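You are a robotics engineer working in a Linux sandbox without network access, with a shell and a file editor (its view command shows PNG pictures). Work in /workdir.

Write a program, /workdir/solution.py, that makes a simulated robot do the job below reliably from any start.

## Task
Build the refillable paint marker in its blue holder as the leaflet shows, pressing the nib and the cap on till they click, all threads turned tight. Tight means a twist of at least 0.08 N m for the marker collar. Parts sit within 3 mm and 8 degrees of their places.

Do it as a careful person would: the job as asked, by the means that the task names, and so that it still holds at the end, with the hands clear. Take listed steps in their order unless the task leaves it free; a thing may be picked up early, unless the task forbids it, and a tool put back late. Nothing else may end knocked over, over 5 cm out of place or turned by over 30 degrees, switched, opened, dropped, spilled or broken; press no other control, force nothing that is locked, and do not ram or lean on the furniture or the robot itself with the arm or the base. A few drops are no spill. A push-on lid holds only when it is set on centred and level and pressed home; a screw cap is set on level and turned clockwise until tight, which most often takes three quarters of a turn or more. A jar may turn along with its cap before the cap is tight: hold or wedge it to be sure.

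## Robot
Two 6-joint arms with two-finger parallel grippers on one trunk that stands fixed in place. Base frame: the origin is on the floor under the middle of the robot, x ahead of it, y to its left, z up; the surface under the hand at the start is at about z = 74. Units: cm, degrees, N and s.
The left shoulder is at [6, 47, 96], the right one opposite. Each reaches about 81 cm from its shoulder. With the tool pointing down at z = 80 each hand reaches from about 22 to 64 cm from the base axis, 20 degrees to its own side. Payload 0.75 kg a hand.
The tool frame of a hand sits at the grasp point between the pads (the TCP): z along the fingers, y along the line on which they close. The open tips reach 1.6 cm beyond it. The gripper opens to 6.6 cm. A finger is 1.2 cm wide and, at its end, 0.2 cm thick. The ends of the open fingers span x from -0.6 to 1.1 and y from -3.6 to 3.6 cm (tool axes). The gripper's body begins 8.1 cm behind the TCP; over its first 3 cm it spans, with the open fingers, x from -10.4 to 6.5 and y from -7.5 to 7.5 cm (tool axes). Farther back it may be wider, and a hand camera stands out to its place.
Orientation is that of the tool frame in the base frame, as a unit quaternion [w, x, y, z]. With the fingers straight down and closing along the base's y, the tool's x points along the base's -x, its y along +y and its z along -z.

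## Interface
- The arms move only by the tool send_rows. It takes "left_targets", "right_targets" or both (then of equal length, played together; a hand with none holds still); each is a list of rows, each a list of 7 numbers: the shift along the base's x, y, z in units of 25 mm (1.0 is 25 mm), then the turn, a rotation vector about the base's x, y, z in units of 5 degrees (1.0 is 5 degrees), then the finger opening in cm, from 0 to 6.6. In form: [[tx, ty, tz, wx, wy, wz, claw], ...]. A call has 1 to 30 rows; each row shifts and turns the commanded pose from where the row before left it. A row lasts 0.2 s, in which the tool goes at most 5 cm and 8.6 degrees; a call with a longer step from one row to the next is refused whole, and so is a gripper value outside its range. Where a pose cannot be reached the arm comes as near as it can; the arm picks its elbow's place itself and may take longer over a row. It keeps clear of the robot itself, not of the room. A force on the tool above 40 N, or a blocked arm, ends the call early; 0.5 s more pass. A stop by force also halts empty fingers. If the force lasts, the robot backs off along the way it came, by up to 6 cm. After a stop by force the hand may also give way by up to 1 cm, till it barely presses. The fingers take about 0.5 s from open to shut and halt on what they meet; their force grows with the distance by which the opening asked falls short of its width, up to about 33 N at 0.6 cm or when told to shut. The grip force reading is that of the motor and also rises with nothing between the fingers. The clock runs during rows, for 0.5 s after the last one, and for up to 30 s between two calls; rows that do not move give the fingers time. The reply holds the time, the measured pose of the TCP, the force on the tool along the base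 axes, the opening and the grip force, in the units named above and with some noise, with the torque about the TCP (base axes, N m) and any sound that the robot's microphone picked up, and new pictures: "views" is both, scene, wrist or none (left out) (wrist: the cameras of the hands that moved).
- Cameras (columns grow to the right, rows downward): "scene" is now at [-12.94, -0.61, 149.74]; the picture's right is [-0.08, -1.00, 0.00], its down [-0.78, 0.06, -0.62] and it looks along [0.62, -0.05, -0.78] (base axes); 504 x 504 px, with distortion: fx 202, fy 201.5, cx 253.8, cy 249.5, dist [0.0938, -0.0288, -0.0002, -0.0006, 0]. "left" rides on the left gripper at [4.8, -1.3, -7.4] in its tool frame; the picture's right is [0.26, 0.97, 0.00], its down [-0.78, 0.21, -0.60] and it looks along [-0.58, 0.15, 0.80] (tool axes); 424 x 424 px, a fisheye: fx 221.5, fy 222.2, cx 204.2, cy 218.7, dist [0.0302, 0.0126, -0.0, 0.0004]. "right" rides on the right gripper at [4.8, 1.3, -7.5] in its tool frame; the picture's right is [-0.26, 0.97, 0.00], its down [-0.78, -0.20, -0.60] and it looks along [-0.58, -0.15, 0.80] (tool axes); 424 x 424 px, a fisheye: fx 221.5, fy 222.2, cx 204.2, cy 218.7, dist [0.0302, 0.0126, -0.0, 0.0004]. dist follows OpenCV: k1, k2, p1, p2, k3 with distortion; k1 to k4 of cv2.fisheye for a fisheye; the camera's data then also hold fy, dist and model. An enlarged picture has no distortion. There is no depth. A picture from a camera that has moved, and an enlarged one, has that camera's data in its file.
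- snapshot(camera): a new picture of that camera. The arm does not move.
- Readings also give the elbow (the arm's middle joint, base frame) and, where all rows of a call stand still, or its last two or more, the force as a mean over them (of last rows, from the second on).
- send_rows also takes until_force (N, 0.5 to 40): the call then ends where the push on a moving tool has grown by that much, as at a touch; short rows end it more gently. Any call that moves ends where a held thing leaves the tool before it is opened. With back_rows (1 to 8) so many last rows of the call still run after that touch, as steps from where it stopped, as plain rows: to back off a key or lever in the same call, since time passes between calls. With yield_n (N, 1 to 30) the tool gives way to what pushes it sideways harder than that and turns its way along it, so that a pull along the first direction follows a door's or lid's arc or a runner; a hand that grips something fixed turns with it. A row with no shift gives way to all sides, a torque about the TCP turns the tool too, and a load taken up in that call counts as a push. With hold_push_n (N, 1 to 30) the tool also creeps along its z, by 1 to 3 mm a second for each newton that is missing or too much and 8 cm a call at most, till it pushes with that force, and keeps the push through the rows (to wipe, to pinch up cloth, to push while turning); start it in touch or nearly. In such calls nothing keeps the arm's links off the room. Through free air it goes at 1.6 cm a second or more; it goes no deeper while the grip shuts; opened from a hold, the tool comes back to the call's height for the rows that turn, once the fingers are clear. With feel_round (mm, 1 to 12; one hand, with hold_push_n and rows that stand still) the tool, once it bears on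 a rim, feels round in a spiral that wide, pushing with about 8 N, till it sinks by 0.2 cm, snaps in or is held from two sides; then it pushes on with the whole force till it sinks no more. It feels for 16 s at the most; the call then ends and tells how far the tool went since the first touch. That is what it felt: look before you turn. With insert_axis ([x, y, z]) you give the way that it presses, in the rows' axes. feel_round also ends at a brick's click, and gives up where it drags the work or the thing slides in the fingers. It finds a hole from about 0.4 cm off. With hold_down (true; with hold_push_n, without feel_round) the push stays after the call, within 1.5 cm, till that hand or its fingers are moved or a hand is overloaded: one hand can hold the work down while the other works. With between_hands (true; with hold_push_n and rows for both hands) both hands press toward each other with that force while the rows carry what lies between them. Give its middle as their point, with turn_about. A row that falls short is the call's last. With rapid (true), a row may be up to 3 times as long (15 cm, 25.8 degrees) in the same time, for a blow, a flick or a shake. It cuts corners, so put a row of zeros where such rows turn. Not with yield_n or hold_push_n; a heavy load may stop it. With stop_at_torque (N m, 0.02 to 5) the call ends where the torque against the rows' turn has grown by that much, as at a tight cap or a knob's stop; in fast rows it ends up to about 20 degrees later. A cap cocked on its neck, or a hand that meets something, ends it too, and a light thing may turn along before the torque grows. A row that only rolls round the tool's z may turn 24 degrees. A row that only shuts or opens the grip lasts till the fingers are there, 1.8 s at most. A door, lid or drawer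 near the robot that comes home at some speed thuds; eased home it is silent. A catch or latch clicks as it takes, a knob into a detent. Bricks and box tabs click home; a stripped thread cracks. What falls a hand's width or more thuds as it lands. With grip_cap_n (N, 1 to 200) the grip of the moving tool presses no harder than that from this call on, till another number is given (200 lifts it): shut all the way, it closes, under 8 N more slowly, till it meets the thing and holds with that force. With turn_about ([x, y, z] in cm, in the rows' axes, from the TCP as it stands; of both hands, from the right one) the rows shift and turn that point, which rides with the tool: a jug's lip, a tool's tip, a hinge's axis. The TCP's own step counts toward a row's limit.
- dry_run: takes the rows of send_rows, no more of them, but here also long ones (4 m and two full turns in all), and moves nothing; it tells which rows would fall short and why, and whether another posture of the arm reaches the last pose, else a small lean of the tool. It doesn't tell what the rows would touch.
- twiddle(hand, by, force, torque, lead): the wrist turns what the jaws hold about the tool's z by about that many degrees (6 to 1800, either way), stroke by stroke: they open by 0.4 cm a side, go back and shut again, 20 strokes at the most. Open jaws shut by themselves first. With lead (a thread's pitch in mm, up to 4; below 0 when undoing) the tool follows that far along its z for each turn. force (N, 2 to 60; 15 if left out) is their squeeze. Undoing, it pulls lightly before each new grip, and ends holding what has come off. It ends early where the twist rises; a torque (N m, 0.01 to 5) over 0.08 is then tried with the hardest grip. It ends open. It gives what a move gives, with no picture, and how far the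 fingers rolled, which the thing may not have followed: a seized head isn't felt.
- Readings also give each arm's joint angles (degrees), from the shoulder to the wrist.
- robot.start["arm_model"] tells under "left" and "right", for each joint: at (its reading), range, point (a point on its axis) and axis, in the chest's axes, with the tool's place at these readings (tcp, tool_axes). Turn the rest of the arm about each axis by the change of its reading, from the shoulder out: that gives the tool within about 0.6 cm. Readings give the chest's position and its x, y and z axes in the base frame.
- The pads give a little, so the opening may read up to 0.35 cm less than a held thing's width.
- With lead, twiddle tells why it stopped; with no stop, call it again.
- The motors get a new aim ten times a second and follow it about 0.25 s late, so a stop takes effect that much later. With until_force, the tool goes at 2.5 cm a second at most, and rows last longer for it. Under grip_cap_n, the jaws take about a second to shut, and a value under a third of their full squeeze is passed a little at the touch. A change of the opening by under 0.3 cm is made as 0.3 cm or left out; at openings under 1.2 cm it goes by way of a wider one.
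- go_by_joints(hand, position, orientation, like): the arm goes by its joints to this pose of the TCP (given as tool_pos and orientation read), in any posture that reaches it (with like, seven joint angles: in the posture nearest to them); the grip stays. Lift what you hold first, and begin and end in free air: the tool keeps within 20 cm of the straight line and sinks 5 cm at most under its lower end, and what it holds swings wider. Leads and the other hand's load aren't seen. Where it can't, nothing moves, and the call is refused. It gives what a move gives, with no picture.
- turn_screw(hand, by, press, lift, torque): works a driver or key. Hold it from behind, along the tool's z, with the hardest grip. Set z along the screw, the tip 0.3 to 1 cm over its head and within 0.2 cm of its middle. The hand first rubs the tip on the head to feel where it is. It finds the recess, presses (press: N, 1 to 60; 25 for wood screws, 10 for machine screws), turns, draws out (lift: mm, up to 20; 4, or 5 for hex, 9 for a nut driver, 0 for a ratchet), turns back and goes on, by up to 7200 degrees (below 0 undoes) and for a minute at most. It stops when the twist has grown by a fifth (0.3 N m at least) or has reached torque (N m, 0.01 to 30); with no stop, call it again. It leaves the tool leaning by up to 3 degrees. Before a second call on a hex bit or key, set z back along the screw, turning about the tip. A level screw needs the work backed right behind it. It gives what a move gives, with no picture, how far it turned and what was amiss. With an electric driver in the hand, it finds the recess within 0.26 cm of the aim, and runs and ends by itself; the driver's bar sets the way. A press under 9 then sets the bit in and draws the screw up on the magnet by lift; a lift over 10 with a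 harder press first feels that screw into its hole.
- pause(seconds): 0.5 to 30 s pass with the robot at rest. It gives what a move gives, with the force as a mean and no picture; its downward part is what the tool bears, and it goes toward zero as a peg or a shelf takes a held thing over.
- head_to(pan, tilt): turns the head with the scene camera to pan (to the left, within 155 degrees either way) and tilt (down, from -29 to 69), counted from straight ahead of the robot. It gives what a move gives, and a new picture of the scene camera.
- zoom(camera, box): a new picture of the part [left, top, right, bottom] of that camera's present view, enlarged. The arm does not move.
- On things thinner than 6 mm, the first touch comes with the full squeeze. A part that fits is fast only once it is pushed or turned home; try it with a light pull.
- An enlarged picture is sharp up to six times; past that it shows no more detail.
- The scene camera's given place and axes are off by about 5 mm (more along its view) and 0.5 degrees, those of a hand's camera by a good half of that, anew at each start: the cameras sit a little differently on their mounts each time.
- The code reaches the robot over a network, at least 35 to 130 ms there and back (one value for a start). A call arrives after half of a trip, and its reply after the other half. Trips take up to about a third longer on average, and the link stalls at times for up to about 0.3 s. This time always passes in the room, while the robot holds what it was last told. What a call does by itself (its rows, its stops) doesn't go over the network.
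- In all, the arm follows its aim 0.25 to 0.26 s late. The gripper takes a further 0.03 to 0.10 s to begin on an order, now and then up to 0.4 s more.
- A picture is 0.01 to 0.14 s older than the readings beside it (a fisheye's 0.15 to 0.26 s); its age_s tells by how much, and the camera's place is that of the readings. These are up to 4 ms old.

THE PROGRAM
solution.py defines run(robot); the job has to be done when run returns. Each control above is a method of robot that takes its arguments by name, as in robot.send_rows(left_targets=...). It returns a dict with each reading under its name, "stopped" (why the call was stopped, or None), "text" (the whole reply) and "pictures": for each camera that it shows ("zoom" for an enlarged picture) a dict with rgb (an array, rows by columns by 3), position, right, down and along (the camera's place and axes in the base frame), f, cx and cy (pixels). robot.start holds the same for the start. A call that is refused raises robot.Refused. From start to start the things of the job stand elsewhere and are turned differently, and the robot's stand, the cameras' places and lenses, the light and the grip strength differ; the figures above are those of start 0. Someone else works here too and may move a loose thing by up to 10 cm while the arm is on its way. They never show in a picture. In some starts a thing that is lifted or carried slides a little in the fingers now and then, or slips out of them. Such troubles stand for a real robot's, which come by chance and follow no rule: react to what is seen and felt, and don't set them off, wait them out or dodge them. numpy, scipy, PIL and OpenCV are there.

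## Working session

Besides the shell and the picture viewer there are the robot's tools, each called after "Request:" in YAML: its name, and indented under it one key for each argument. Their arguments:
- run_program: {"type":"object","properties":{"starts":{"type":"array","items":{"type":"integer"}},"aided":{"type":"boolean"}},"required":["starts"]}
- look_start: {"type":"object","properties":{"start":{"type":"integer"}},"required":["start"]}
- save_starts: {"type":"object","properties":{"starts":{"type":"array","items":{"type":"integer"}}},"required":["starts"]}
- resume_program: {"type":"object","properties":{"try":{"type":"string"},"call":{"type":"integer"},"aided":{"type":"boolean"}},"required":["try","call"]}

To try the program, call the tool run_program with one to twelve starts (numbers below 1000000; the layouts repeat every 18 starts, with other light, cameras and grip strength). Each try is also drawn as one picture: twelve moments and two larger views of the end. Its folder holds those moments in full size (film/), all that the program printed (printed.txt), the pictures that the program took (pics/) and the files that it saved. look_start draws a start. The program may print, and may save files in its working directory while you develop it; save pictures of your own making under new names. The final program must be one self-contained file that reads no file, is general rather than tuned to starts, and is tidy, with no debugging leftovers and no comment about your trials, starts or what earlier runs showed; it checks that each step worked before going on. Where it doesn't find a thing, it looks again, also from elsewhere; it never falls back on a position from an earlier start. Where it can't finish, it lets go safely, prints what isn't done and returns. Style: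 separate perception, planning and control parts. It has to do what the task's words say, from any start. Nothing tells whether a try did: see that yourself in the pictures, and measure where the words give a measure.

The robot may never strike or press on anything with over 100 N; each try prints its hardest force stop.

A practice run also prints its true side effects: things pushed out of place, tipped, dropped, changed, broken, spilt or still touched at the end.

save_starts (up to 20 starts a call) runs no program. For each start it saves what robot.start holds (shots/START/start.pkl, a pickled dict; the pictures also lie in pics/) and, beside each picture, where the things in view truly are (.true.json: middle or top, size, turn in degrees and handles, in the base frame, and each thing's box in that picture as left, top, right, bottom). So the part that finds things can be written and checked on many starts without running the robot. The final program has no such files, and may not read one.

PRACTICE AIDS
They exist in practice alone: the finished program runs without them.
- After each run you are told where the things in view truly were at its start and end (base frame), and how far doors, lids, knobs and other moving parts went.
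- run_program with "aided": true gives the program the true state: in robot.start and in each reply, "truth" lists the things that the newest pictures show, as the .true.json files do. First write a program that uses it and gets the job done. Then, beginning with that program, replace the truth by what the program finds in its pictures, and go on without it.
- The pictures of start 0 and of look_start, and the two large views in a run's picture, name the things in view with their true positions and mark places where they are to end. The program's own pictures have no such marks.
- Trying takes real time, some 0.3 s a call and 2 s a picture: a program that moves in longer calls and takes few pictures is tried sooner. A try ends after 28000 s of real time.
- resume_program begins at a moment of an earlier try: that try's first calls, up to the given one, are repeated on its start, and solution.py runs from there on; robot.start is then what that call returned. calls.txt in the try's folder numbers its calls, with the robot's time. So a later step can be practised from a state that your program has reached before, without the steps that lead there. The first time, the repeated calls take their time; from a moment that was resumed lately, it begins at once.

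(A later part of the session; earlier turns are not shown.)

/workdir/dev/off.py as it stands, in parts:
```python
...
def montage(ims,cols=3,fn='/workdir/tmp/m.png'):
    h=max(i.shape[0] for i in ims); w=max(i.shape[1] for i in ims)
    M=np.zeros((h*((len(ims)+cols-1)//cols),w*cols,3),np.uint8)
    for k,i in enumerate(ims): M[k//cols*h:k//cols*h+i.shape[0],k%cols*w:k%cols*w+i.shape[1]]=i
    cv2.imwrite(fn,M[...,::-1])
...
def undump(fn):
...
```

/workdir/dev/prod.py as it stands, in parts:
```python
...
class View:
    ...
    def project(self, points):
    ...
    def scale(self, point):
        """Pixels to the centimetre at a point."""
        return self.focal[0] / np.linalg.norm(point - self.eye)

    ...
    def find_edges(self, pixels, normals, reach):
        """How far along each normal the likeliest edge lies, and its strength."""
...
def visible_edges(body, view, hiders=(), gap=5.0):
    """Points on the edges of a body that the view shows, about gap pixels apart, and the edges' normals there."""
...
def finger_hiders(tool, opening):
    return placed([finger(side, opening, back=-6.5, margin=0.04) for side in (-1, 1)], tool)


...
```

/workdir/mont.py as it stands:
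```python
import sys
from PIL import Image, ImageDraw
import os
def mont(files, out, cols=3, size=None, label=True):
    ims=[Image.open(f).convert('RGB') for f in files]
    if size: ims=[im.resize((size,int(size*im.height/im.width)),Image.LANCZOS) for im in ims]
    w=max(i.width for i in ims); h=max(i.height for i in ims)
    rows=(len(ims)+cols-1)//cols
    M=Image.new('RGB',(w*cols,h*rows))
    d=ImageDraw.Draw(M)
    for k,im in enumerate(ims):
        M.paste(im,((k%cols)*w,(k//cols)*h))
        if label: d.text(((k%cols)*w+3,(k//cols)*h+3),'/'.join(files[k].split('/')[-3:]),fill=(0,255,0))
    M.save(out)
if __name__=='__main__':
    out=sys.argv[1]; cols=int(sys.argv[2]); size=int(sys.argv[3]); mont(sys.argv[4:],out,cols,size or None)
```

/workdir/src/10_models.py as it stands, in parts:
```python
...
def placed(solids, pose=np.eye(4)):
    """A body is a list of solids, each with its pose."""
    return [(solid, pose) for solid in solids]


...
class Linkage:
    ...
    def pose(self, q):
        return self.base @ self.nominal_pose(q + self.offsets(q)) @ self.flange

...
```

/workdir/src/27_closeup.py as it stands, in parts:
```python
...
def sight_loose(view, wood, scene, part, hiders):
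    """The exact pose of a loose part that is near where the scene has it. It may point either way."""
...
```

Request:
run_program:
  starts: [36,37,38,39,40,41,42,43,44,45,47,60]

```text
start 36: the program ran to its end; ended at 497 s after 328 calls; force stops 0; side effects: none; picture: runs/030_start36/film.png
truly, at the start (base frame, cm): marker barrel middle [32.3, 14.5, 80.1], turned 68.0 degrees; mixing ball middle [32.5, 6.5, 76.8], turned 90.0 degrees; marker valve middle [51.7, 10.0, 77.2], turned 74.0 degrees; foam ring middle [50.9, -19.3, 75.6], turned -134.0 degrees; marker collar middle [30.1, -11.8, 77.4], turned -166.0 degrees; felt nib middle [36.9, -5.5, 76.8], turned 159.0 degrees; broad marker cap middle [44.2, -26.5, 78.0], turned 100.0 degrees; marker parts board middle [39.5, -7.5, 75.8], turned -90.0 degrees; marker holder middle [44.5, -7.5, 77.1], turned -90.0 degrees; marker leaflet middle [67.2, -11.3, 87.3], turned -91.0 degrees
truly, at the end (base frame, cm): marker barrel middle [44.5, -7.5, 81.7], turned 89.0 degrees; marker valve middle [44.5, -7.5, 86.5], turned 36.0 degrees; foam ring middle [44.5, -7.5, 87.9], turned -108.0 degrees; marker collar middle [44.5, -7.5, 87.6], turned 163.0 degrees; felt nib middle [44.5, -7.5, 90.2], turned 170.0 degrees; broad marker cap middle [44.5, -7.5, 89.8], turned 122.0 degrees; small green gouache pot middle [40.0, 65.2, 76.0], turned -81.0 degrees; small lemon gouache pot middle [46.6, 65.2, 76.0], turned -90.0 degrees; small gold gouache pot middle [40.0, 71.8, 76.0], turned -90.0 degrees
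done 7 calls 328 real 830 setbacks 0 rims 1

start 37: the program ran to its end; ended at 677 s after 423 calls; force stops 0; side effects: none; picture: runs/030_start37/film.png
truly, at the start (base frame, cm): marker barrel middle [48.6, -7.7, 80.1], turned -128.0 degrees; mixing ball middle [37.5, 16.5, 76.8], turned 90.0 degrees; marker valve middle [37.8, -10.7, 77.2], turned -43.0 degrees; foam ring middle [47.2, -18.8, 75.6], turned 10.0 degrees; marker collar middle [55.4, -9.3, 77.4], turned 8.0 degrees; felt nib middle [50.5, -21.3, 75.6], turned 0.0 degrees; broad marker cap middle [42.8, 11.8, 78.0], turned 92.0 degrees; marker parts board middle [44.5, 2.5, 75.8], turned -90.0 degrees; marker holder middle [49.5, 2.5, 77.1], turned -90.0 degrees
truly, at the end (base frame, cm): marker barrel middle [49.5, 2.5, 81.7], turned -92.0 degrees; marker collar middle [49.5, 2.5, 87.6], turned 60.0 degrees; broad marker cap middle [49.5, 2.5, 89.7], turned 133.0 degrees
done 7 calls 423 real 1086 setbacks 0 rims 2

start 38: the program ran to its end; ended at 652 s after 409 calls; force stops 0; side effects: none; picture: runs/030_start38/film.png
truly, at the start (base frame, cm): marker barrel middle [38.0, 28.9, 75.5], turned -177.0 degrees; mixing ball middle [32.5, 11.5, 76.8], turned 90.0 degrees; marker valve middle [45.7, 7.8, 77.2], turned 51.0 degrees; foam ring middle [33.6, -0.4, 75.6], turned 148.0 degrees; marker collar middle [55.0, -6.7, 75.3], turned 95.0 degrees; felt nib middle [39.0, -26.5, 75.6], turned -149.0 degrees; broad marker cap middle [55.7, -26.2, 75.5], turned -119.0 degrees; marker parts board middle [39.5, -2.5, 75.8], turned -90.0 degrees; marker holder middle [44.5, -2.5, 77.1], turned -90.0 degrees
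truly, at the end (base frame, cm): marker barrel middle [44.5, -2.5, 81.7], turned 87.0 degrees; marker valve middle [44.6, -2.5, 86.5], turned 58.0 degrees; foam ring middle [44.5, -2.5, 87.9], turned -169.0 degrees; marker collar middle [44.5, -2.5, 87.6], turned 22.0 degrees; felt nib middle [44.5, -2.5, 90.2], turned -77.0 degrees; broad marker cap middle [44.5, -2.5, 89.7], turned -135.0 degrees; small green gouache pot middle [40.0, 70.2, 76.0], turned -81.0 degrees; small lemon gouache pot middle [46.6, 70.2, 76.0], turned -90.0 degrees
done 7 calls 409 real 1079 setbacks 0 rims 0

start 39: the program ran to its end; ended at 678 s after 426 calls; force stops 0; side effects: none; picture: runs/030_start39/film.png
truly, at the start (base frame, cm): marker barrel middle [49.7, -19.3, 80.1], turned 59.0 degrees; mixing ball middle [37.5, 11.5, 76.8], turned 90.0 degrees; marker valve middle [58.4, 15.5, 76.0], turned -33.0 degrees; marker collar middle [36.0, 7.0, 77.4], turned -153.0 degrees; felt nib middle [41.9, -3.1, 76.8], turned -38.0 degrees; broad marker cap middle [51.7, -13.2, 78.0], turned -45.0 degrees; marker parts board middle [44.5, -2.5, 75.8], turned -90.0 degrees; marker holder middle [49.5, -2.5, 77.1], turned -90.0 degrees; marker leaflet middle [71.3, -1.6, 87.3], turned -90.0 degrees
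truly, at the end (base frame, cm): marker barrel middle [49.5, -2.5, 81.7], turned 88.0 degrees; marker valve middle [49.5, -2.5, 86.5], turned -29.0 degrees; foam ring middle [49.5, -2.5, 87.9], turned -126.0 degrees; marker collar middle [49.5, -2.5, 87.6], turned -155.0 degrees; felt nib middle [49.5, -2.5, 90.2], turned -15.0 degrees; broad marker cap middle [49.5, -2.5, 89.7], turned -52.0 degrees; small green gouache pot middle [45.0, 70.2, 76.0], turned -81.0 degrees
done 7 calls 426 real 1075 setbacks 1 rims 2

start 40: the program ran to its end; ended at 625 s after 371 calls; force stops 0; side effects: none; picture: runs/030_start40/film.png
truly, at the start (base frame, cm): marker barrel middle [56.4, -7.3, 80.1], turned 127.0 degrees; mixing ball middle [37.5, 16.5, 76.8], turned 90.0 degrees; marker valve middle [37.8, 5.2, 77.2], turned 54.0 degrees; foam ring middle [50.3, -13.5, 75.6], turned -24.0 degrees; marker collar middle [47.2, -23.4, 75.3], turned -5.0 degrees; felt nib middle [36.6, -9.2, 76.8], turned 97.0 degrees; broad marker cap middle [35.3, 11.4, 78.0], turned -8.0 degrees; marker parts board middle [44.5, 2.5, 75.8], turned -90.0 degrees; marker holder middle [49.5, 2.5, 77.1], turned -90.0 degrees
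truly, at the end (base frame, cm): marker barrel middle [49.5, 2.5, 81.7], turned 148.0 degrees; marker collar middle [49.5, 2.5, 87.6], turned -127.0 degrees; broad marker cap middle [49.5, 2.5, 89.7], turned -60.0 degrees
done 7 calls 371 real 1065 setbacks 0 rims 0

start 41: the program ran to its end; ended at 459 s after 312 calls; force stops 0; side effects: none; picture: runs/030_start41/film.png
truly, at the start (base frame, cm): marker barrel middle [32.1, 19.9, 80.1], turned -126.0 degrees; mixing ball middle [32.5, 31.5, 76.8], turned 90.0 degrees; marker valve middle [45.0, 5.6, 77.2], turned 86.0 degrees; foam ring middle [38.7, 5.4, 75.6], turned 78.0 degrees; marker collar middle [35.9, 13.4, 77.4], turned 147.0 degrees; felt nib middle [35.8, 0.3, 76.8], turned 100.0 degrees; broad marker cap middle [50.0, 7.3, 78.0], turned 128.0 degrees; marker holder middle [44.5, 17.5, 77.1], turned -90.0 degrees; marker parts board middle [39.5, 17.5, 75.8], turned -90.0 degrees; marker leaflet middle [67.2, 21.5, 87.3], turned -81.0 degrees
truly, at the end (base frame, cm): marker barrel middle [44.5, 17.6, 81.7], turned -91.0 degrees; marker collar middle [44.5, 17.6, 87.6], turned 136.0 degrees; broad marker cap middle [44.5, 17.6, 89.7], turned 118.0 degrees; marker parts board middle [39.5, 17.5, 75.8], turned -90.0 degrees; marker holder middle [44.5, 17.5, 77.1], turned -90.0 degrees
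done 7 calls 312 real 821 setbacks 0 rims 0

start 42: the program ran to its end; ended at 583 s after 376 calls; force stops 0; side effects: none; picture: runs/030_start42/film.png
truly, at the start (base frame, cm): marker barrel middle [38.1, 6.0, 80.1], turned -49.0 degrees; mixing ball middle [32.5, 6.5, 76.8], turned 90.0 degrees; marker valve middle [36.4, 0.7, 77.2], turned 130.0 degrees; marker collar middle [35.1, -3.5, 77.4], turned 93.0 degrees; felt nib middle [37.5, -14.7, 76.8], turned 126.0 degrees; broad marker cap middle [45.3, 2.0, 78.0], turned -70.0 degrees; marker parts board middle [39.5, -7.5, 75.8], turned -90.0 degrees; marker holder middle [44.5, -7.5, 77.1], turned -90.0 degrees; marker leaflet middle [69.6, 2.7, 87.3], turned -95.0 degrees
truly, at the end (base frame, cm): marker barrel middle [44.5, -7.5, 81.7], turned -94.0 degrees; marker collar middle [44.5, -7.5, 87.6], turned 80.0 degrees; felt nib middle [44.5, -7.5, 90.2], turned 162.0 degrees; broad marker cap middle [44.5, -7.5, 89.7], turned -40.0 degrees; small green gouache pot middle [40.0, 65.2, 76.0], turned -81.0 degrees; small lemon gouache pot middle [46.6, 65.2, 76.0], turned -90.0 degrees; small gold gouache pot middle [40.0, 71.8, 76.0], turned -90.0 degrees; small white gouache pot middle [46.6, 71.8, 76.0], turned -99.0 degrees; small rose gouache pot middle [53.2, 65.2, 76.0], turned -99.0 degrees
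done 7 calls 376 real 964 setbacks 0 rims 1

start 43: the program ran to its end; ended at 533 s after 338 calls; force stops 0; side effects: none; picture: runs/030_start43/film.png
truly, at the start (base frame, cm): marker barrel middle [32.6, -5.2, 80.1], turned -84.0 degrees; mixing ball middle [27.5, 21.5, 76.8], turned 90.0 degrees; marker valve middle [30.6, 14.4, 77.2], turned 96.0 degrees; foam ring middle [46.6, 17.5, 75.6], turned -2.0 degrees; marker collar middle [27.2, -2.4, 77.4], turned -33.0 degrees; felt nib middle [35.4, 15.1, 76.8], turned 17.0 degrees; broad marker cap middle [44.0, -4.4, 78.0], turned 9.0 degrees; marker holder middle [39.5, 7.5, 77.1], turned -90.0 degrees; marker parts board middle [34.5, 7.5, 75.8], turned -90.0 degrees; marker leaflet middle [67.8, 12.0, 87.3], turned -75.0 degrees
truly, at the end (base frame, cm): marker barrel middle [39.5, 7.6, 81.7], turned -90.0 degrees; marker collar middle [39.5, 7.6, 87.6], turned 56.0 degrees; broad marker cap middle [39.5, 7.6, 89.7], turned -2.0 degrees
done 7 calls 338 real 916 setbacks 0 rims 2

start 44: the program ran to its end; ended at 645 s after 374 calls; force stops 0; side effects: none; picture: runs/030_start44/film.png
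truly, at the start (base frame, cm): marker barrel middle [36.3, 21.6, 80.1], turned 24.0 degrees; mixing ball middle [32.5, 26.5, 76.8], turned 90.0 degrees; marker valve middle [34.3, 9.2, 77.2], turned -54.0 degrees; foam ring middle [44.5, 30.8, 75.6], turned -12.0 degrees; marker collar middle [57.5, -3.9, 75.3], turned -75.0 degrees; broad marker cap middle [45.5, -0.3, 78.0], turned 54.0 degrees; marker holder middle [44.5, 12.5, 77.1], turned -90.0 degrees; marker parts board middle [39.5, 12.5, 75.8], turned -90.0 degrees; marker leaflet middle [73.2, 23.6, 87.3], turned -93.0 degrees
truly, at the end (base frame, cm): marker barrel middle [44.5, 12.6, 81.7], turned 29.0 degrees; marker collar middle [44.5, 12.6, 87.6], turned -27.0 degrees; broad marker cap middle [44.5, 12.6, 89.7], turned 64.0 degrees
done 7 calls 374 real 1056 setbacks 2 rims 0

start 45: the program ran to its end; ended at 649 s after 414 calls; force stops 0; side effects: none; picture: runs/030_start45/film.png
truly, at the start (base frame, cm): marker barrel middle [38.8, -8.4, 80.1], turned 124.0 degrees; mixing ball middle [32.5, 16.5, 76.8], turned 90.0 degrees; marker valve middle [34.7, 27.4, 75.0], turned -128.0 degrees; foam ring middle [30.9, -3.5, 75.6], turned 63.0 degrees; marker collar middle [31.5, -15.3, 77.4], turned 106.0 degrees; felt nib middle [29.5, -0.8, 76.8], turned -178.0 degrees; broad marker cap middle [56.8, -20.0, 75.5], turned 85.0 degrees; marker parts board middle [39.5, 2.5, 75.8], turned -90.0 degrees; marker holder middle [44.5, 2.5, 77.1], turned -90.0 degrees
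truly, at the end (base frame, cm): marker barrel middle [44.5, 2.5, 81.7], turned 147.0 degrees; marker collar middle [44.5, 2.5, 87.6], turned 123.0 degrees; broad marker cap middle [44.5, 2.5, 89.7], turned 145.0 degrees; small green gouache pot middle [40.0, 75.2, 76.0], turned -81.0 degrees
done 7 calls 414 real 1044 setbacks 0 rims 1

start 47: the program ran to its end; ended at 568 s after 365 calls; force stops 0; side effects: none; picture: runs/030_start47/film.png
truly, at the start (base frame, cm): marker barrel middle [52.5, -4.9, 75.4], turned -127.0 degrees; mixing ball middle [27.5, 21.5, 76.8], turned 90.0 degrees; marker valve middle [38.0, 28.0, 77.2], turned 49.0 degrees; foam ring middle [31.3, -17.1, 74.4], turned -106.0 degrees; marker collar middle [31.9, -5.5, 77.4], turned -99.0 degrees; felt nib middle [48.9, 12.9, 75.6], turned 57.0 degrees; broad marker cap middle [37.6, -18.8, 75.5], turned -1.0 degrees; marker holder middle [39.5, 7.5, 77.1], turned -90.0 degrees; marker parts board middle [34.5, 7.5, 75.8], turned -90.0 degrees; marker leaflet middle [65.5, 5.2, 87.3], turned -80.0 degrees
truly, at the end (base frame, cm): marker barrel middle [39.5, 7.6, 81.7], turned -30.0 degrees; marker collar middle [39.5, 7.6, 87.6], turned -7.0 degrees; broad marker cap middle [39.5, 7.6, 89.7], turned 136.0 degrees
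done 7 calls 365 real 950 setbacks 0 rims 0

start 60: the program ran to its end; ended at 591 s after 371 calls; force stops 0; side effects: none; picture: runs/030_start60/film.png
truly, at the start (base frame, cm): marker barrel middle [38.1, 6.0, 80.1], turned -49.0 degrees; mixing ball middle [32.5, 6.5, 76.8], turned 90.0 degrees; marker valve middle [36.4, 0.7, 77.2], turned 130.0 degrees; marker collar middle [35.1, -3.5, 77.4], turned 93.0 degrees; felt nib middle [37.5, -14.7, 76.8], turned 126.0 degrees; broad marker cap middle [45.3, 2.0, 78.0], turned -70.0 degrees; marker parts board middle [39.5, -7.5, 75.8], turned -90.0 degrees; marker holder middle [44.5, -7.5, 77.1], turned -90.0 degrees; marker leaflet middle [69.6, 2.7, 87.3], turned -95.0 degrees
truly, at the end (base frame, cm): marker barrel middle [44.5, -7.5, 81.7], turned -90.0 degrees; marker collar middle [44.5, -7.5, 87.6], turned 83.0 degrees; felt nib middle [44.5, -7.5, 90.2], turned 112.0 degrees; broad marker cap middle [44.5, -7.5, 89.7], turned -41.0 degrees; small green gouache pot middle [40.0, 65.2, 76.0], turned -81.0 degrees; small lemon gouache pot middle [46.6, 65.2, 76.0], turned -90.0 degrees; small gold gouache pot middle [40.0, 71.8, 76.0], turned -90.0 degrees
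done 7 calls 371 real 951 setbacks 0 rims 1
```

```bash
cd /workdir; sed -n '/DONE nib/,$p' runs/030_start36/log.txt | cut -c1-220; for s in 39 44; do echo == $s; grep -B12 -A3 SETBACK runs/030_start$s/log.txt | cut -c1-200; done; echo; grep -h "still" runs/030_start*/log.txt | awk '{print $2, ($2=="foam"?$4:$3)}' | sort -k1,1 -k2,2n | awk '{a[$1]=a[$1]" "$2} END{for(k in a) print k,a[k]}'
```

```text
DONE nib 295
saved nib 295
holder 0.75 [ 0.09 -0.02  0.    0.   -0.   -0.43]
  found cap 0.64 (array([ 43.74, -26.14,  77.78]), array([ 0., -0.,  1.]))
LEG cap right 0.6 lean 10.16 None
loc right 0.81 [ 0.11  0.15  0.07 -0.61  0.3   0.02] [0.05 0.04 0.06 0.25 0.34 0.1 ]
  ways [(2.02, 0.77), (1.83, 0.74)]
  gap 0.06 [ 0.01  0.    0.02  0.08  0.1  10.  ]
loose cap 0.77 [-0.08  0.06  0.06] [-0.  0.  1.] above floor 0.03
  still cap 0.83 [ 0.02 -0.01  0.06]
  at grasp [ 0.03  0.08  0.06  0.19 -0.06  0.23]
  width 2.88 33.0
loc right 0.71 [-0.01 -0.03  0.02 -0.03  0.03  0.01] [0.07 0.05 0.09 0.18 0.17 0.16]
marker 0.67 [-0.    0.03  0.03  0.07 -0.1  -0.12] [0.02 0.02 0.06 0.09 0.1  1.26]
held cap 0.88 2.85 [ 0.03 -0.02 -0.06  0.05  0.18 -0.01] [0.01 0.01 0.01 0.12 0.12 3.  ]
  enter [ 0.01  0.02 13.83] -> [-0.03 -0.01 12.84] IN [-0.5, -0.8, 0.9]
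  down [-0.02 -0.09 11.9 ] [7.0, 7.7, 1.6]
held cap 0.85 2.85 [ 0.    0.   -0.   -0.01 -0.11  0.  ] [0.01 0.   0.01 0.1  0.11 3.  ]
  down seen [-0.02 -0.09 11.91]
  # 320 send_rows None |  {'heard': 'snap'}
marker 0.61 [ 0.03  0.01  0.02  0.07 -0.08  0.18] [0.02 0.02 0.04 0.08 0.09 1.06]
fitted cap 0.85 [-0.03 -0.04 11.91] 0.13 truth None
loc right 0.8 [-0.02  0.04  0.06 -0.07  0.05  0.07] [0.04 0.03 0.06 0.12 0.12 0.14]
CLASP cap right 10.0 0.0
marker 0.63 [ 0.02 -0.   -0.    0.02 -0.06  0.32] [0.02 0.02 0.04 0.08 0.09 1.04]
fitted cap 0.83 [-0.03 -0.04 11.92] 0.13 truth None
DONE cap 326
saved cap 326
END ['barrel', 'ball', 'valve', 'foam ring', 'collar', 'nib', 'cap'] 328 830
== 39
marker 0.75 [-0.03  0.01  0.02 -0.03 -0.26  0.01] [0.02 0.01 0.03 0.07 0.07 2.  ]
fitted nib 0.79 [-0.01 -0.   13.38] 0.14 truth None
DONE nib 370
saved nib 370
holder 0.74 [ 0.08 -0.   -0.    0.   -0.   -0.13]
  found cap 0.68 (array([ 51.06, -13.44,  76.65]), array([-0.01,  0.01,  1.  ]))
LEG cap right 0.78 lean 29.78 None
loc right 0.73 [ 0.02 -0.06 -0.04  0.09 -0.19  0.14] [0.04 0.05 0.02 0.17 0.18 0.2 ]
  ways [(0.13, 0.03), (0.07, 0.04)]
  gap 0.38 [0.06 0.03 0.06 0.54 0.5  9.98]
loose cap 0.03 [0.26 0.8  0.22] [-0.01  0.    1.  ] above floor 0.19
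  found cap 0.18 None
SETBACK cap the cap is not in sight
holder 0.76 [ 0.08 -0.   -0.    0.   -0.   -0.16]
  found cap 0.42 (array([ 40.67, -11.96,  75.37]), array([ 0.99, -0.15, -0.01]))
LEG cap right 4.6 lean 60.0 None
== 44
  found cap 0.73 (array([46.16,  0.21, 78.08]), array([-0.,  0.,  1.]))
  found collar 0.26 (array([58.31, -3.39, 75.49]), array([ 0.95,  0.32, -0.04]))
  found nib 0.44 (array([53.84,  6.82, 75.73]), array([-0.01, -0.  ,  1.  ]))
LEG collar right 11.29 lean 120.0 (array([31.16, 10.89, 76.69]), array([0., 1., 0.]))
loc right 0.81 [ 0.04  1.14  0.51  1.92 -1.48  0.41] [0.06 0.05 0.05 0.17 0.16 0.16]
loc right 0.78 [ 0.03 -0.12  0.03 -0.23 -0.26 -0.25] [0.05 0.06 0.05 0.18 0.13 0.15]
loc right 0.72 [ 0.05  0.19 -0.01 -0.27 -0.02 -0.25] [0.07 0.06 0.05 0.12 0.25 0.19]
loc right 1.0 [ 0.03  0.01  0.    0.03  0.   -0.03] [0.17 0.18 0.45 0.92 0.98 0.33]
  ways [(1.03, 0.4), (0.51, 0.15)]
  gap -0.08 [0.02 0.01 0.03 3.8  1.28 0.2 ]
loose collar 0.4 [-0.04 -0.   -0.06] [ 0.95  0.32 -0.03] above floor -0.04
  found collar 0.18 None
SETBACK collar the collar is not in sight
holder 0.78 [ 0.06  0.   -0.   -0.   -0.    0.21]
  found cap 0.73 (array([46.14,  0.21, 78.07]), array([0.  , 0.01, 1.  ]))
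  found collar 0.25 (array([58.35, -3.38, 75.49]), array([ 0.94,  0.33, -0.02]))
  found nib 0.44 (array([53.84,  6.82, 75.73]), array([-0.01,  0.  ,  1.  ]))
LEG collar right 10.25 lean 120.0 (array([32.2 , -4.81, 76.69]), array([-0.5 ,  0.87,  0.  ]))
loc right 1.0 [ 0.02  0.02 -0.    0.   -0.    0.03] [0.18 0.22 0.43 0.91 0.98 0.36]
  ways [(0.93, 0.39), (0.74, 0.21)]
  gap -0.08 [0.02 0.01 0.03 3.8  1.28 0.22]
loose collar 0.39 [-0.09 -0.04 -0.06] [ 0.95  0.32 -0.03] above floor -0.04
  found collar 0.18 None
SETBACK collar the collar is not in sight
holder 0.77 [ 0.06  0.   -0.   -0.   -0.    0.28]
  found cap 0.73 (array([46.16,  0.2 , 78.07]), array([-0.,  0.,  1.]))
  found collar 0.25 (array([58.35, -3.38, 75.49]), array([ 0.94,  0.33, -0.02]))

barrel  0.54 0.62 0.63 0.66 0.66 0.68 0.69 0.7 0.71 0.71 0.71 0.74 0.75
cap  0.74 0.76 0.8 0.81 0.82 0.82 0.83 0.83 0.83 0.84 0.84 0.85 0.91 0.94
ball  0.37 0.56 0.64 0.64 0.65 0.66 0.69 0.72 0.74 0.75 0.76 0.79
foam  0.78 0.84 0.9 0.91 0.91 0.91 0.92 0.92 0.94 0.95 0.95 0.97 0.97 0.97
valve  0.89 0.89 0.91 0.92 0.92 0.92 0.92 0.95 0.95 0.95 0.95 0.95
nib  0.85 0.88 0.92 0.92 0.92 0.95 0.95 0.97 0.99 0.99 0.99 0.99
collar  0.41 0.47 0.69 0.69 0.69 0.69 0.7 0.71 0.71 0.71 0.72 0.75 0.76 0.81
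```

```bash
cd /workdir && sed -n '/DONE collar/,/DONE nib/p' runs/030_start36/log.txt | cut -c1-200; sed -n '312,328p' runs/030_start36/calls.txt | cut -c1-200; grep -H -E "heard|^fitted (cap|nib)|  press|DONE (nib|collar)" runs/030_start{37,41,42}/log.txt | sed -n '/DONE collar/,$p' | cut -d/ -f2- | cut -c1-150 | grep -v "fitted collar" | head -70
```

```text
DONE collar 250
saved collar 250
holder 0.73 [ 0.09 -0.02  0.    0.   -0.   -0.33]
  found cap 0.65 (array([ 43.74, -26.13,  77.78]), array([0., 0., 1.]))
  found nib 0.5 (array([36.42, -5.06, 76.65]), array([ 0.01, -0.  ,  1.  ]))
LEG nib right 0.61 lean 10.32 None
loc right 0.85 [-0.06  0.05 -0.05  0.06  0.   -0.13] [0.03 0.04 0.03 0.14 0.14 0.12]
  ways [(2.2, 0.93), (1.57, 0.59)]
  gap 0.08 [0.02 0.01 0.04 0.2  0.26 9.88]
loose nib 0.93 [-0.04 -0.01  0.05] [0.01 0.01 1.  ] above floor 0.04
  still nib 0.95 [-0.01 -0.    0.01]
  at grasp [-0.07 -0.03 -0.05  0.06  0.35  0.25]
  width 0.7 32.9
loc right 0.74 [-0.02 -0.01  0.01 -0.08  0.12  0.01] [0.05 0.03 0.07 0.14 0.13 0.15]
marker 0.67 [ 0.    0.01  0.03  0.13 -0.2  -0.2 ] [0.01 0.01 0.04 0.06 0.07 0.95]
held nib 0.85 0.7 [-0.23 -0.06  0.13  1.15 -3.15  0.1 ] [0.08 0.06 0.11 0.86 0.87 2.96]
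  enter [ 0.02  0.01 15.12] -> [-0.03 -0.06 13.82] IN [-4.1, -4.3, -1.1]
  down [-0.04  0.03 13.35] [7.4, 8.4, 1.6]
held nib 0.75 0.7 [-0.03 -0.01 -0.07  0.02  1.42  0.05] [0.14 0.09 0.2  3.08 4.58 4.49]
  down seen [-0.02  0.04 13.42]
marker 0.65 [-0.01 -0.01  0.07  0.16 -0.15  0.19] [0.01 0.01 0.04 0.06 0.06 1.07]
fitted nib 0.95 [-0.03 -0.01 13.5 ] 0.05 truth None
loc right 0.75 [ 0.01  0.02  0.03 -0.01  0.13 -0.03] [0.05 0.03 0.07 0.14 0.15 0.15]
CLASP nib right 10.0 0.0
marker 0.66 [-0.   -0.    0.05  0.   -0.14  0.24] [0.01 0.01 0.04 0.06 0.07 1.24]
fitted nib 0.91 [-0.03 -0.01 13.48] 0.17 truth None
  at grasp [ 0.05  0.01 -0.    0.19 -0.13  0.08]
  width 0.7 33.0
  press 2.0 [-0.02 -0.01 -0.21] [1.4, 0.9, 4.3] 0.7 None
  press 4.5 [ 0.02  0.02 -0.24] [2.5, 2.4, 11.8] 0.7 None
  press 7.0 [ 0.01  0.02 -0.25] [1.9, 2.9, 14.6] 0.7 None
  # 291 send_rows None |  {'heard': 'snap'}
  press 9.5 [-0.08 -0.06 -0.35] [1.1, 0.1, 14.8] 0.7 snap
marker 0.65 [ 0.03  0.04  0.05  0.13 -0.14 -0.1 ] [0.01 0.01 0.04 0.06 0.07 1.13]
fitted nib 0.92 [-0.01 -0.02 13.4 ] 0.18 truth None
DONE nib 295
312 474.7 s snapshot
313 475.0 s zoom
314 476.4 s send_rows
315 478.3 s send_rows
316 479.5 s send_rows
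317 481.0 s send_rows
318 482.4 s send_rows
319 482.4 s zoom
320 483.5 s send_rows
321 486.6 s send_rows
322 486.7 s zoom
323 488.6 s send_rows
324 490.5 s send_rows
325 490.6 s snapshot
326 490.8 s zoom
327 492.2 s send_rows
328 496.9 s send_rows
030_start37/log.txt:DONE collar 293
030_start37/log.txt:fitted nib 0.96 [-0.02 -0.   13.52] 0.16 truth None
030_start37/log.txt:fitted nib 0.89 [-0.    0.01 13.51] 0.16 truth None
030_start37/log.txt:  press 2.0 [-0.1  -0.01 -0.03] [3.5, -3.4, 6.3] 0.7 None
030_start37/log.txt:  press 4.5 [-0.11  0.   -0.05] [-0.9, 1.4, 8.4] 0.7 None
030_start37/log.txt:  press 7.0 [-0.13  0.02 -0.05] [-0.5, 0.9, 13.5] 0.7 None
030_start37/log.txt:  # 340 send_rows None |  {'heard': 'snap'}
030_start37/log.txt:  press 9.5 [-0.14  0.07 -0.14] [3.5, -2.1, 14.1] 0.7 snap
030_start37/log.txt:fitted nib 0.87 [-0.01  0.   13.4 ] 0.22 truth None
030_start37/log.txt:DONE nib 344
030_start37/log.txt:fitted cap 0.85 [ 0.01  0.04 11.92] 0.1 truth None
030_start37/log.txt:fitted cap 0.84 [-0.01  0.05 11.99] 0.16 truth None
030_start37/log.txt:  press 2.0 [ 0.01 -0.02 -0.01] [0.4, 1.2, 6.6] 2.9 None
030_start37/log.txt:  press 4.5 [-0.    0.01 -0.02] [0.8, -0.3, 7.8] 2.9 None
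030_start37/log.txt:  # 417 send_rows None |  {'heard': 'snap'}
030_start37/log.txt:  press 7.0 [-0.05  0.04 -0.11] [4.2, -3.5, 13.2] 2.9 snap
030_start37/log.txt:fitted cap 0.86 [-0.03  0.03 11.83] 0.11 truth None
030_start41/log.txt:  # 60 send_rows None |  {'heard': 'thud'}
030_start41/log.txt:DONE collar 226
030_start41/log.txt:fitted nib 0.92 [-0.03 -0.02 13.51] 0.07 truth None
030_start41/log.txt:fitted nib 0.95 [-0.03 -0.01 13.54] 0.14 truth None
030_start41/log.txt:  press 2.0 [ 0.08 -0.09 -0.04] [2.3, -1.3, 8.5] 0.74 None
030_start41/log.txt:  press 4.5 [ 0.05 -0.07 -0.05] [2.0, -1.6, 11.3] 0.74 None
030_start41/log.txt:  press 7.0 [ 0.05 -0.02 -0.08] [1.7, -1.9, 14.1] 0.74 None
030_start41/log.txt:  # 267 send_rows None |  {'heard': 'snap'}
030_start41/log.txt:  press 9.5 [-0.05  0.06 -0.16] [1.7, -2.3, 14.8] 0.74 snap
030_start41/log.txt:fitted nib 0.91 [-0.02  0.01 13.41] 0.12 truth None
030_start41/log.txt:DONE nib 271
030_start41/log.txt:fitted cap 0.84 [-0.04 -0.01 11.95] 0.32 truth None
030_start41/log.txt:fitted cap 0.88 [-0.04 -0.03 11.92] 0.12 truth None
030_start41/log.txt:  press 2.0 [ 0.02 -0.03 -0.01] [-1.3, 0.5, 7.8] 2.91 None
030_start41/log.txt:  # 306 send_rows None |  {'heard': 'snap'}
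030_start41/log.txt:  press 4.5 [-0.03 -0.03 -0.15] [-0.7, 1.5, 9.4] 2.91 snap
030_start41/log.txt:fitted cap 0.86 [-0.02 -0.01 11.81] 0.18 truth None
030_start42/log.txt:  # 73 send_rows None |  {'heard': 'thud'}
030_start42/log.txt:DONE collar 282
030_start42/log.txt:fitted nib 0.93 [-0.02 -0.02 13.52] 0.45 truth None
030_start42/log.txt:fitted nib 0.93 [-0.02 -0.01 13.55] 0.46 truth None
030_start42/log.txt:  press 2.0 [-0.02 -0.06 -0.05] [-3.8, -4.2, 4.0] 0.72 None
030_start42/log.txt:  press 4.5 [ 0.04 -0.02 -0.07] [-1.5, -2.5, 8.9] 0.72 None
030_start42/log.txt:  press 7.0 [ 0.02 -0.04 -0.08] [0.2, -0.9, 11.5] 0.72 None
030_start42/log.txt:  # 325 send_rows None |  {'heard': 'snap'}
030_start42/log.txt:  press 9.5 [-0.   -0.02 -0.19] [0.9, 0.6, 16.4] 0.72 snap
030_start42/log.txt:fitted nib 0.91 [-0.02 -0.02 13.42] 0.22 truth None
030_start42/log.txt:DONE nib 329
030_start42/log.txt:fitted cap 0.86 [-0.08  0.04 11.97] 0.09 truth None
030_start42/log.txt:fitted cap 0.91 [-0.05  0.   11.9 ] 0.18 truth None
030_start42/log.txt:  press 2.0 [ 0.02  0.02 -0.02] [2.7, 2.9, 5.8] 2.92 None
030_start42/log.txt:  # 370 send_rows None |  {'heard': 'snap'}
030_start42/log.txt:  press 4.5 [ 0.01 -0.03 -0.15] [-1.7, -2.5, 7.9] 2.92 snap
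030_start42/log.txt:fitted cap 0.86 [-0.02 -0.01 11.79] 0.14 truth None
```

```bash
cd /workdir && sed -n '/DONE nib/,$p' runs/030_start39/log.txt | cut -c1-160 | head -30; ls runs/030_start39/*.jpg | tail -14; sed -n '368,384p' runs/030_start39/calls.txt | tr '\n' ';'; ls runs/030_start39/pics | tail -42 | grep png | tr '\n' ' '; ls runs/030_start44/*.jpg | sed -n '18,34p'
```

```text
DONE nib 370
saved nib 370
holder 0.74 [ 0.08 -0.   -0.    0.   -0.   -0.13]
  found cap 0.68 (array([ 51.06, -13.44,  76.65]), array([-0.01,  0.01,  1.  ]))
LEG cap right 0.78 lean 29.78 None
loc right 0.73 [ 0.02 -0.06 -0.04  0.09 -0.19  0.14] [0.04 0.05 0.02 0.17 0.18 0.2 ]
  ways [(0.13, 0.03), (0.07, 0.04)]
  gap 0.38 [0.06 0.03 0.06 0.54 0.5  9.98]
loose cap 0.03 [0.26 0.8  0.22] [-0.01  0.    1.  ] above floor 0.19
  found cap 0.18 None
SETBACK cap the cap is not in sight
holder 0.76 [ 0.08 -0.   -0.    0.   -0.   -0.16]
  found cap 0.42 (array([ 40.67, -11.96,  75.37]), array([ 0.99, -0.15, -0.01]))
LEG cap right 4.6 lean 60.0 None
loc right 0.98 [-0.   -0.06 -0.06  0.11  0.32  0.05] [0.05 0.06 0.02 0.15 0.18 0.09]
  ways [(2.27, 0.97), (1.86, 0.81)]
  gap 0.08 [0.01 0.   0.01 3.96 0.74 0.13]
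loose cap 0.97 [-0.08  0.07  0.07] [ 0.99 -0.15  0.01] above floor 0.04
  still cap 0.91 [-0.01 -0.04 -0.01]
  at grasp [ 0.16  0.14  0.06  0.25 -0.12  0.02]
  width 2.86 21.2
loc right 0.69 [ 0.01  0.02 -0.06 -0.04 -0.01 -0.11] [0.12 0.03 0.06 0.15 0.27 0.29]
marker 0.69 [-0.03 -0.03  0.    0.03 -0.21  0.03] [0.05 0.02 0.06 0.13 0.16 2.  ]
held cap 0.7 2.86 [-0.07 -0.01  0.06  0.05 -0.37 -0.08] [0.06 0.03 0.02 1.11 2.25 4.5 ]
  enter [ 0.05  0.07 14.01] -> [-0.04 -0.09 12.66] IN [-2.7, -3.9, 0.2]
  down [-0.02 -0.07 11.91] [2.5, 4.0, -0.1]
held cap 0.68 2.86 [ 0.03  0.01 -0.07 -0.23 -1.13  0.36] [0.02 0.01 0.   0.2  0.51 4.5 ]
  down seen [-0.09 -0.05 11.92]
marker 0.67 [-0.11 -0.01  0.11 -0.06  0.16 -0.  ] [0.07 0.04 0.05 0.31 0.37 2.  ]
fitted cap 0.66 [ 0.05  0.03 11.8 ] 0.15 truth None
runs/030_start39/d045_hover_nib.jpg
runs/030_start39/d046_down_nib.jpg
runs/030_start39/d047_fitted_nib.jpg
runs/030_start39/d048_fitted_nib.jpg
runs/030_start39/d049_fitted_nib.jpg
runs/030_start39/d050_survey.jpg
runs/030_start39/d051_loose_cap.jpg
runs/030_start39/d052_survey.jpg
runs/030_start39/d053_loose_cap.jpg
runs/030_start39/d054_hover_cap.jpg
runs/030_start39/d055_down_cap.jpg
runs/030_start39/d056_fitted_cap.jpg
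runs/030_start39/d057_fitted_cap.jpg
runs/030_start39/d058_fitted_cap.jpg
368 587.9 s send_rows;369 590.3 s send_rows;370 590.4 s zoom;371 595.8 s send_rows;372 595.9 s zoom;373 596.2 s zoom;374 596.3 s zoom;375 601.9 s send_rows;376 602.0 s snapshot;377 602.2 s zoom;378 604.2 s send_rows;379 608.7 s send_rows;380 608.8 s zoom;381 608.9 s zoom;382 609.0 s zoom;383 615.0 s send_rows;384 615.1 s snapshot;398_right.png 399_zoom.png 414_zoom.png 417_zoom.png 418_zoom.png 419_zoom.png 421_right.png 422_zoom.png 425_zoom.png 426_zoom.png 427_zoom.png 429_right.png 430_zoom.png 432_zoom.png 442_right.png 443_zoom.png 450_zoom.png 453_zoom.png 456_right.png 457_zoom.png 471_zoom.png runs/030_start44/d018_down_foam_ring.jpg
runs/030_start44/d019_fitted_foam_ring.jpg
runs/030_start44/d020_survey.jpg
runs/030_start44/d021_loose_collar.jpg
runs/030_start44/d022_survey.jpg
runs/030_start44/d023_loose_collar.jpg
runs/030_start44/d024_survey.jpg
runs/030_start44/d025_loose_collar.jpg
runs/030_start44/d026_loose_collar.jpg
runs/030_start44/d027_setdown_collar.jpg
runs/030_start44/d028_loose_collar.jpg
runs/030_start44/d029_hover_collar.jpg
runs/030_start44/d030_down_collar.jpg
runs/030_start44/d031_fitted_collar.jpg
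runs/030_start44/d032_fitted_collar.jpg
runs/030_start44/d033_fitted_collar.jpg
runs/030_start44/d034_fitted_collar.jpg
```

```bash
cd /workdir && R=runs/030_start39; Q=runs/030_start44; python3 mont.py tmp/m.png 4 400 $R/d050_survey.jpg $R/pics/421_right.png $R/d052_survey.jpg $R/pics/429_right.png $Q/d020_survey.jpg $Q/d021_loose_collar.jpg $Q/d025_loose_collar.jpg $Q/d026_loose_collar.jpg; sed -n '/DONE foam/,/CLASP collar/p' $Q/log.txt | tail -42 | cut -c1-170; ls $Q/pics | grep right.png | tr '\n' ' '
```

```text
SETBACK collar the collar is not in sight
holder 0.77 [ 0.06  0.   -0.   -0.   -0.    0.28]
  found cap 0.73 (array([46.16,  0.2 , 78.07]), array([-0.,  0.,  1.]))
  found collar 0.25 (array([58.35, -3.38, 75.49]), array([ 0.94,  0.33, -0.02]))
  found nib 0.44 (array([53.84,  6.82, 75.73]), array([-0.01,  0.  ,  1.  ]))
LEG collar right 10.24 lean 120.0 (array([32.2 , -4.81, 76.69]), array([-0.5 ,  0.87,  0.  ]))
loc right 1.0 [ 0.04  0.03  0.    0.04 -0.01 -0.07] [0.18 0.21 0.44 0.92 0.98 0.36]
  ways [(0.9, 0.35), (0.52, 0.18)]
  gap -0.07 [0.02 0.01 0.03 3.79 1.28 0.23]
loose collar 0.35 [-0.12 -0.04 -0.05] [ 0.95  0.32 -0.03] above floor -0.03
  found collar 0.28 (array([58.25, -3.42, 75.5 ]), array([ 0.95,  0.32, -0.03]))
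LEG collar right 9.32 lean 120.0 (array([32.2 , -4.81, 76.69]), array([-0.5 ,  0.87,  0.  ]))
loc right 1.0 [0.03 0.02 0.01 0.02 0.01 0.02] [0.18 0.16 0.45 0.91 0.98 0.37]
  ways [(1.12, 0.42), (0.7, 0.22)]
  gap -0.11 [0.02 0.01 0.02 3.8  1.27 0.22]
loose collar 0.42 [ 0.01  0.02 -0.08] [ 0.95  0.31 -0.04] above floor -0.05
  still collar 0.47 [ 0.05  0.04 -0.  ]
  at grasp [-0.04 -0.04 -0.04 -0.14 -0.32  0.14]
  width 2.68 30.3
loc right 0.7 [-0.14  0.16  0.1  -0.69 -0.43  0.46] [0.03 0.02 0.02 0.13 0.17 0.09]
held collar 0.53 2.68 [ 0.02 -0.02 -0.17 -0.23  0.42 -0.37] [0.   0.01 0.01 1.56 2.57 0.13]
  set down [-0.02 -0.04  0.1  -0.26  0.21 -0.3 ] [-2.2, -3.9, 6.1]
LEG collar right 3.7 lean 60.0 None
loc right 0.84 [0.11 0.09 0.26 0.24 1.1  0.01] [0.03 0.04 0.06 0.22 0.21 0.1 ]
  ways [(1.63, 0.67), (0.79, 0.31)]
  gap 0.21 [0.01 0.   0.03 1.95 3.5  0.44]
loose collar 0.67 [ 0.    0.11 -0.07] [-0.48  0.87 -0.1 ] above floor 0.11
  still collar 0.81 [0.01 0.01 0.04]
  at grasp [ 0.03  0.01  0.05 -0.25  0.1  -0.01]
  width 2.68 29.8
loc right 0.74 [-0.   -0.01 -0.11  0.2   0.05 -0.17] [0.05 0.02 0.03 0.09 0.12 0.19]
marker 0.65 [-0.05 -0.    0.1  -0.17 -0.19 -0.24] [0.03 0.02 0.02 0.09 0.1  1.81]
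held collar 0.79 2.68 [-0.04  0.01 -0.07 -0.12  0.65  0.24] [0.04 0.02 0.01 0.47 0.8  3.  ]
  enter [ 0.07  0.07 12.86] -> [ 0.01  0.02 11.91] IN [-0.4, -0.8, 1.0]
  down [ 0.06  0.07 11.56] [0.6, 1.4, 2.2]
  down [-0.08  0.09 11.28] [-0.6, -3.0, 1.2]
held collar 0.71 2.68 [ 0.08  0.   -0.09 -0.04  1.63  0.07] [0.02 0.01 0.   0.18 0.29 4.5 ]
  down seen [-0.19  0.03 11.26]
marker 0.74 [ 0.02  0.    0.09 -0.21 -0.02  0.  ] [0.04 0.03 0.03 0.27 0.35 2.  ]
fitted collar 0.77 [-0.06 -0.02 11.02] 0.37 truth None
loc left 0.76 [ 0.07 -0.   -0.01  0.   -0.23  0.19] [0.04 0.02 0.06 0.11 0.12 0.15]
CLASP collar left 10.0 120.0
000_right.png 157_right.png 159_right.png 161_right.png 164_right.png 173_right.png 182_right.png 185_right.png 195_right.png 204_right.png 213_right.png 
```

View /workdir/tmp/m.png

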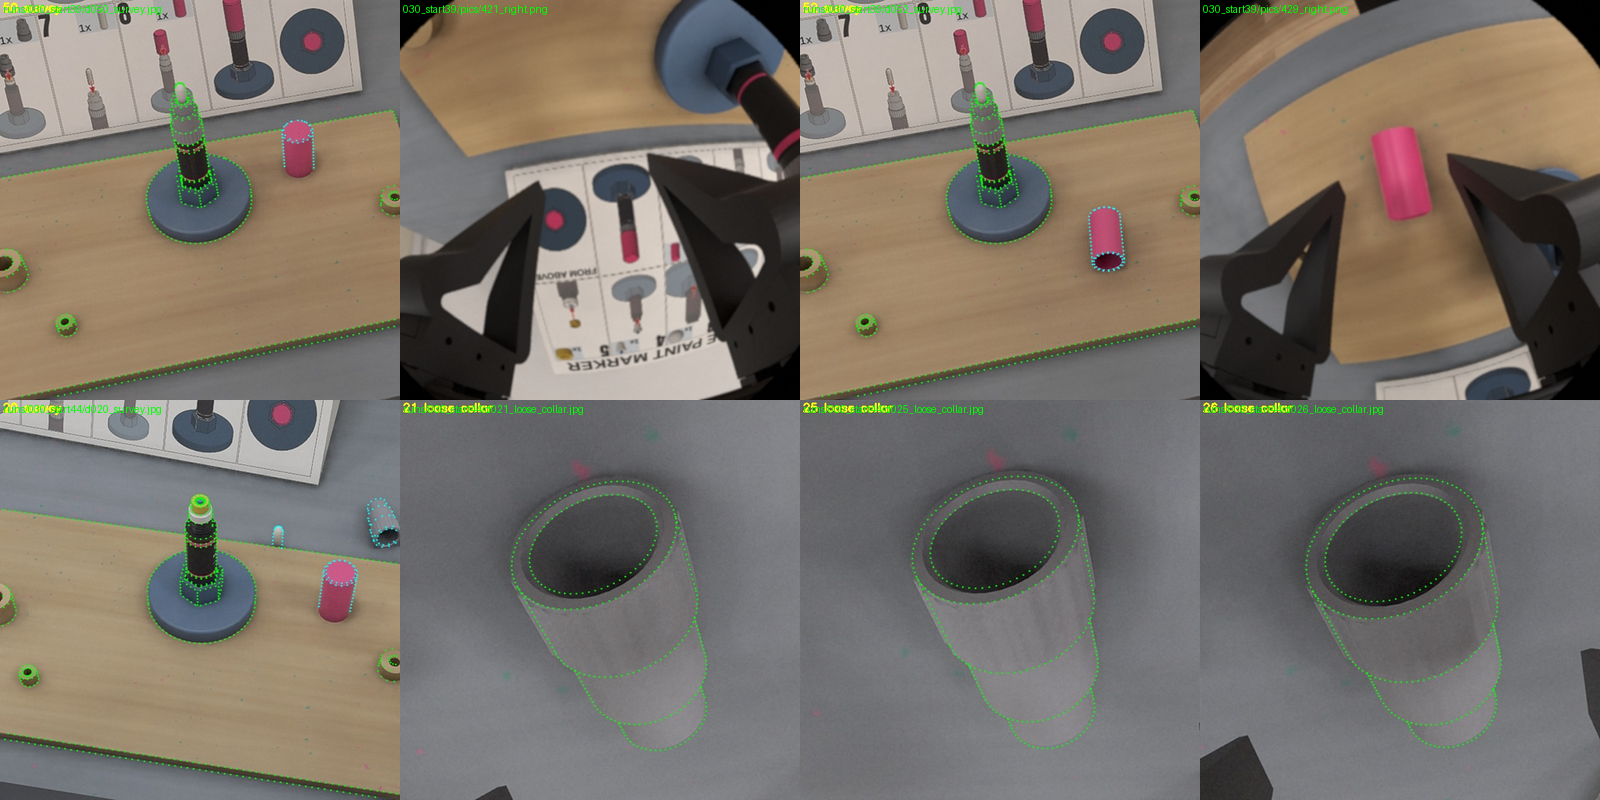

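```bash
cd /workdir && export OMP_NUM_THREADS=1 && cat > tmp/c1.py <<'E'
exec(open('/workdir/dev/off.py').read())
ims=[]
for fn in sys.argv[1:]:
    view,wood,scene,part,tool,width=undump('/workdir/runs/'+fn)
    hid=finger_hiders(tool,width)
    fit=sight_loose(view,wood,scene,part,hid)
    P,N=visible_edges(placed(part.solids,fit.pose),view,hid); px=view.project(P); off,st=view.find_edges(px,N,2)
    print(fit.match,view.scale(fit.pose[:3,3]),'weak',np.mean(st<=1.3),'off',np.mean((st>1.3)&(np.abs(off)>=1)))
    g=view.rgb.astype(float); g=np.clip((g-g.mean())*2.2+128,0,255).astype(np.uint8)
    im=cv2.resize(g,(848,848),interpolation=cv2.INTER_CUBIC)
    for u,o,s in zip(px,off,st): cv2.circle(im,tuple(np.round(((u+.5)*2-.5)*16).astype(int)),22,(255,0,0) if s<=1.3 else (0,255,0) if abs(o)<1 else (255,255,0),-1,cv2.LINE_AA,4)
    ims.append(im)
montage(ims,2)
E
python3 tmp/c1.py 030_start44/v021_loose_collar.pkl 030_start44/v028_loose_collar.pkl
```

```text
0.40336134453781514 57.14606972910174 weak 0.4037940379403794 off 0.16260162601626016
0.6706443914081146 57.99253426796518 weak 0.1111111111111111 off 0.40096618357487923
```

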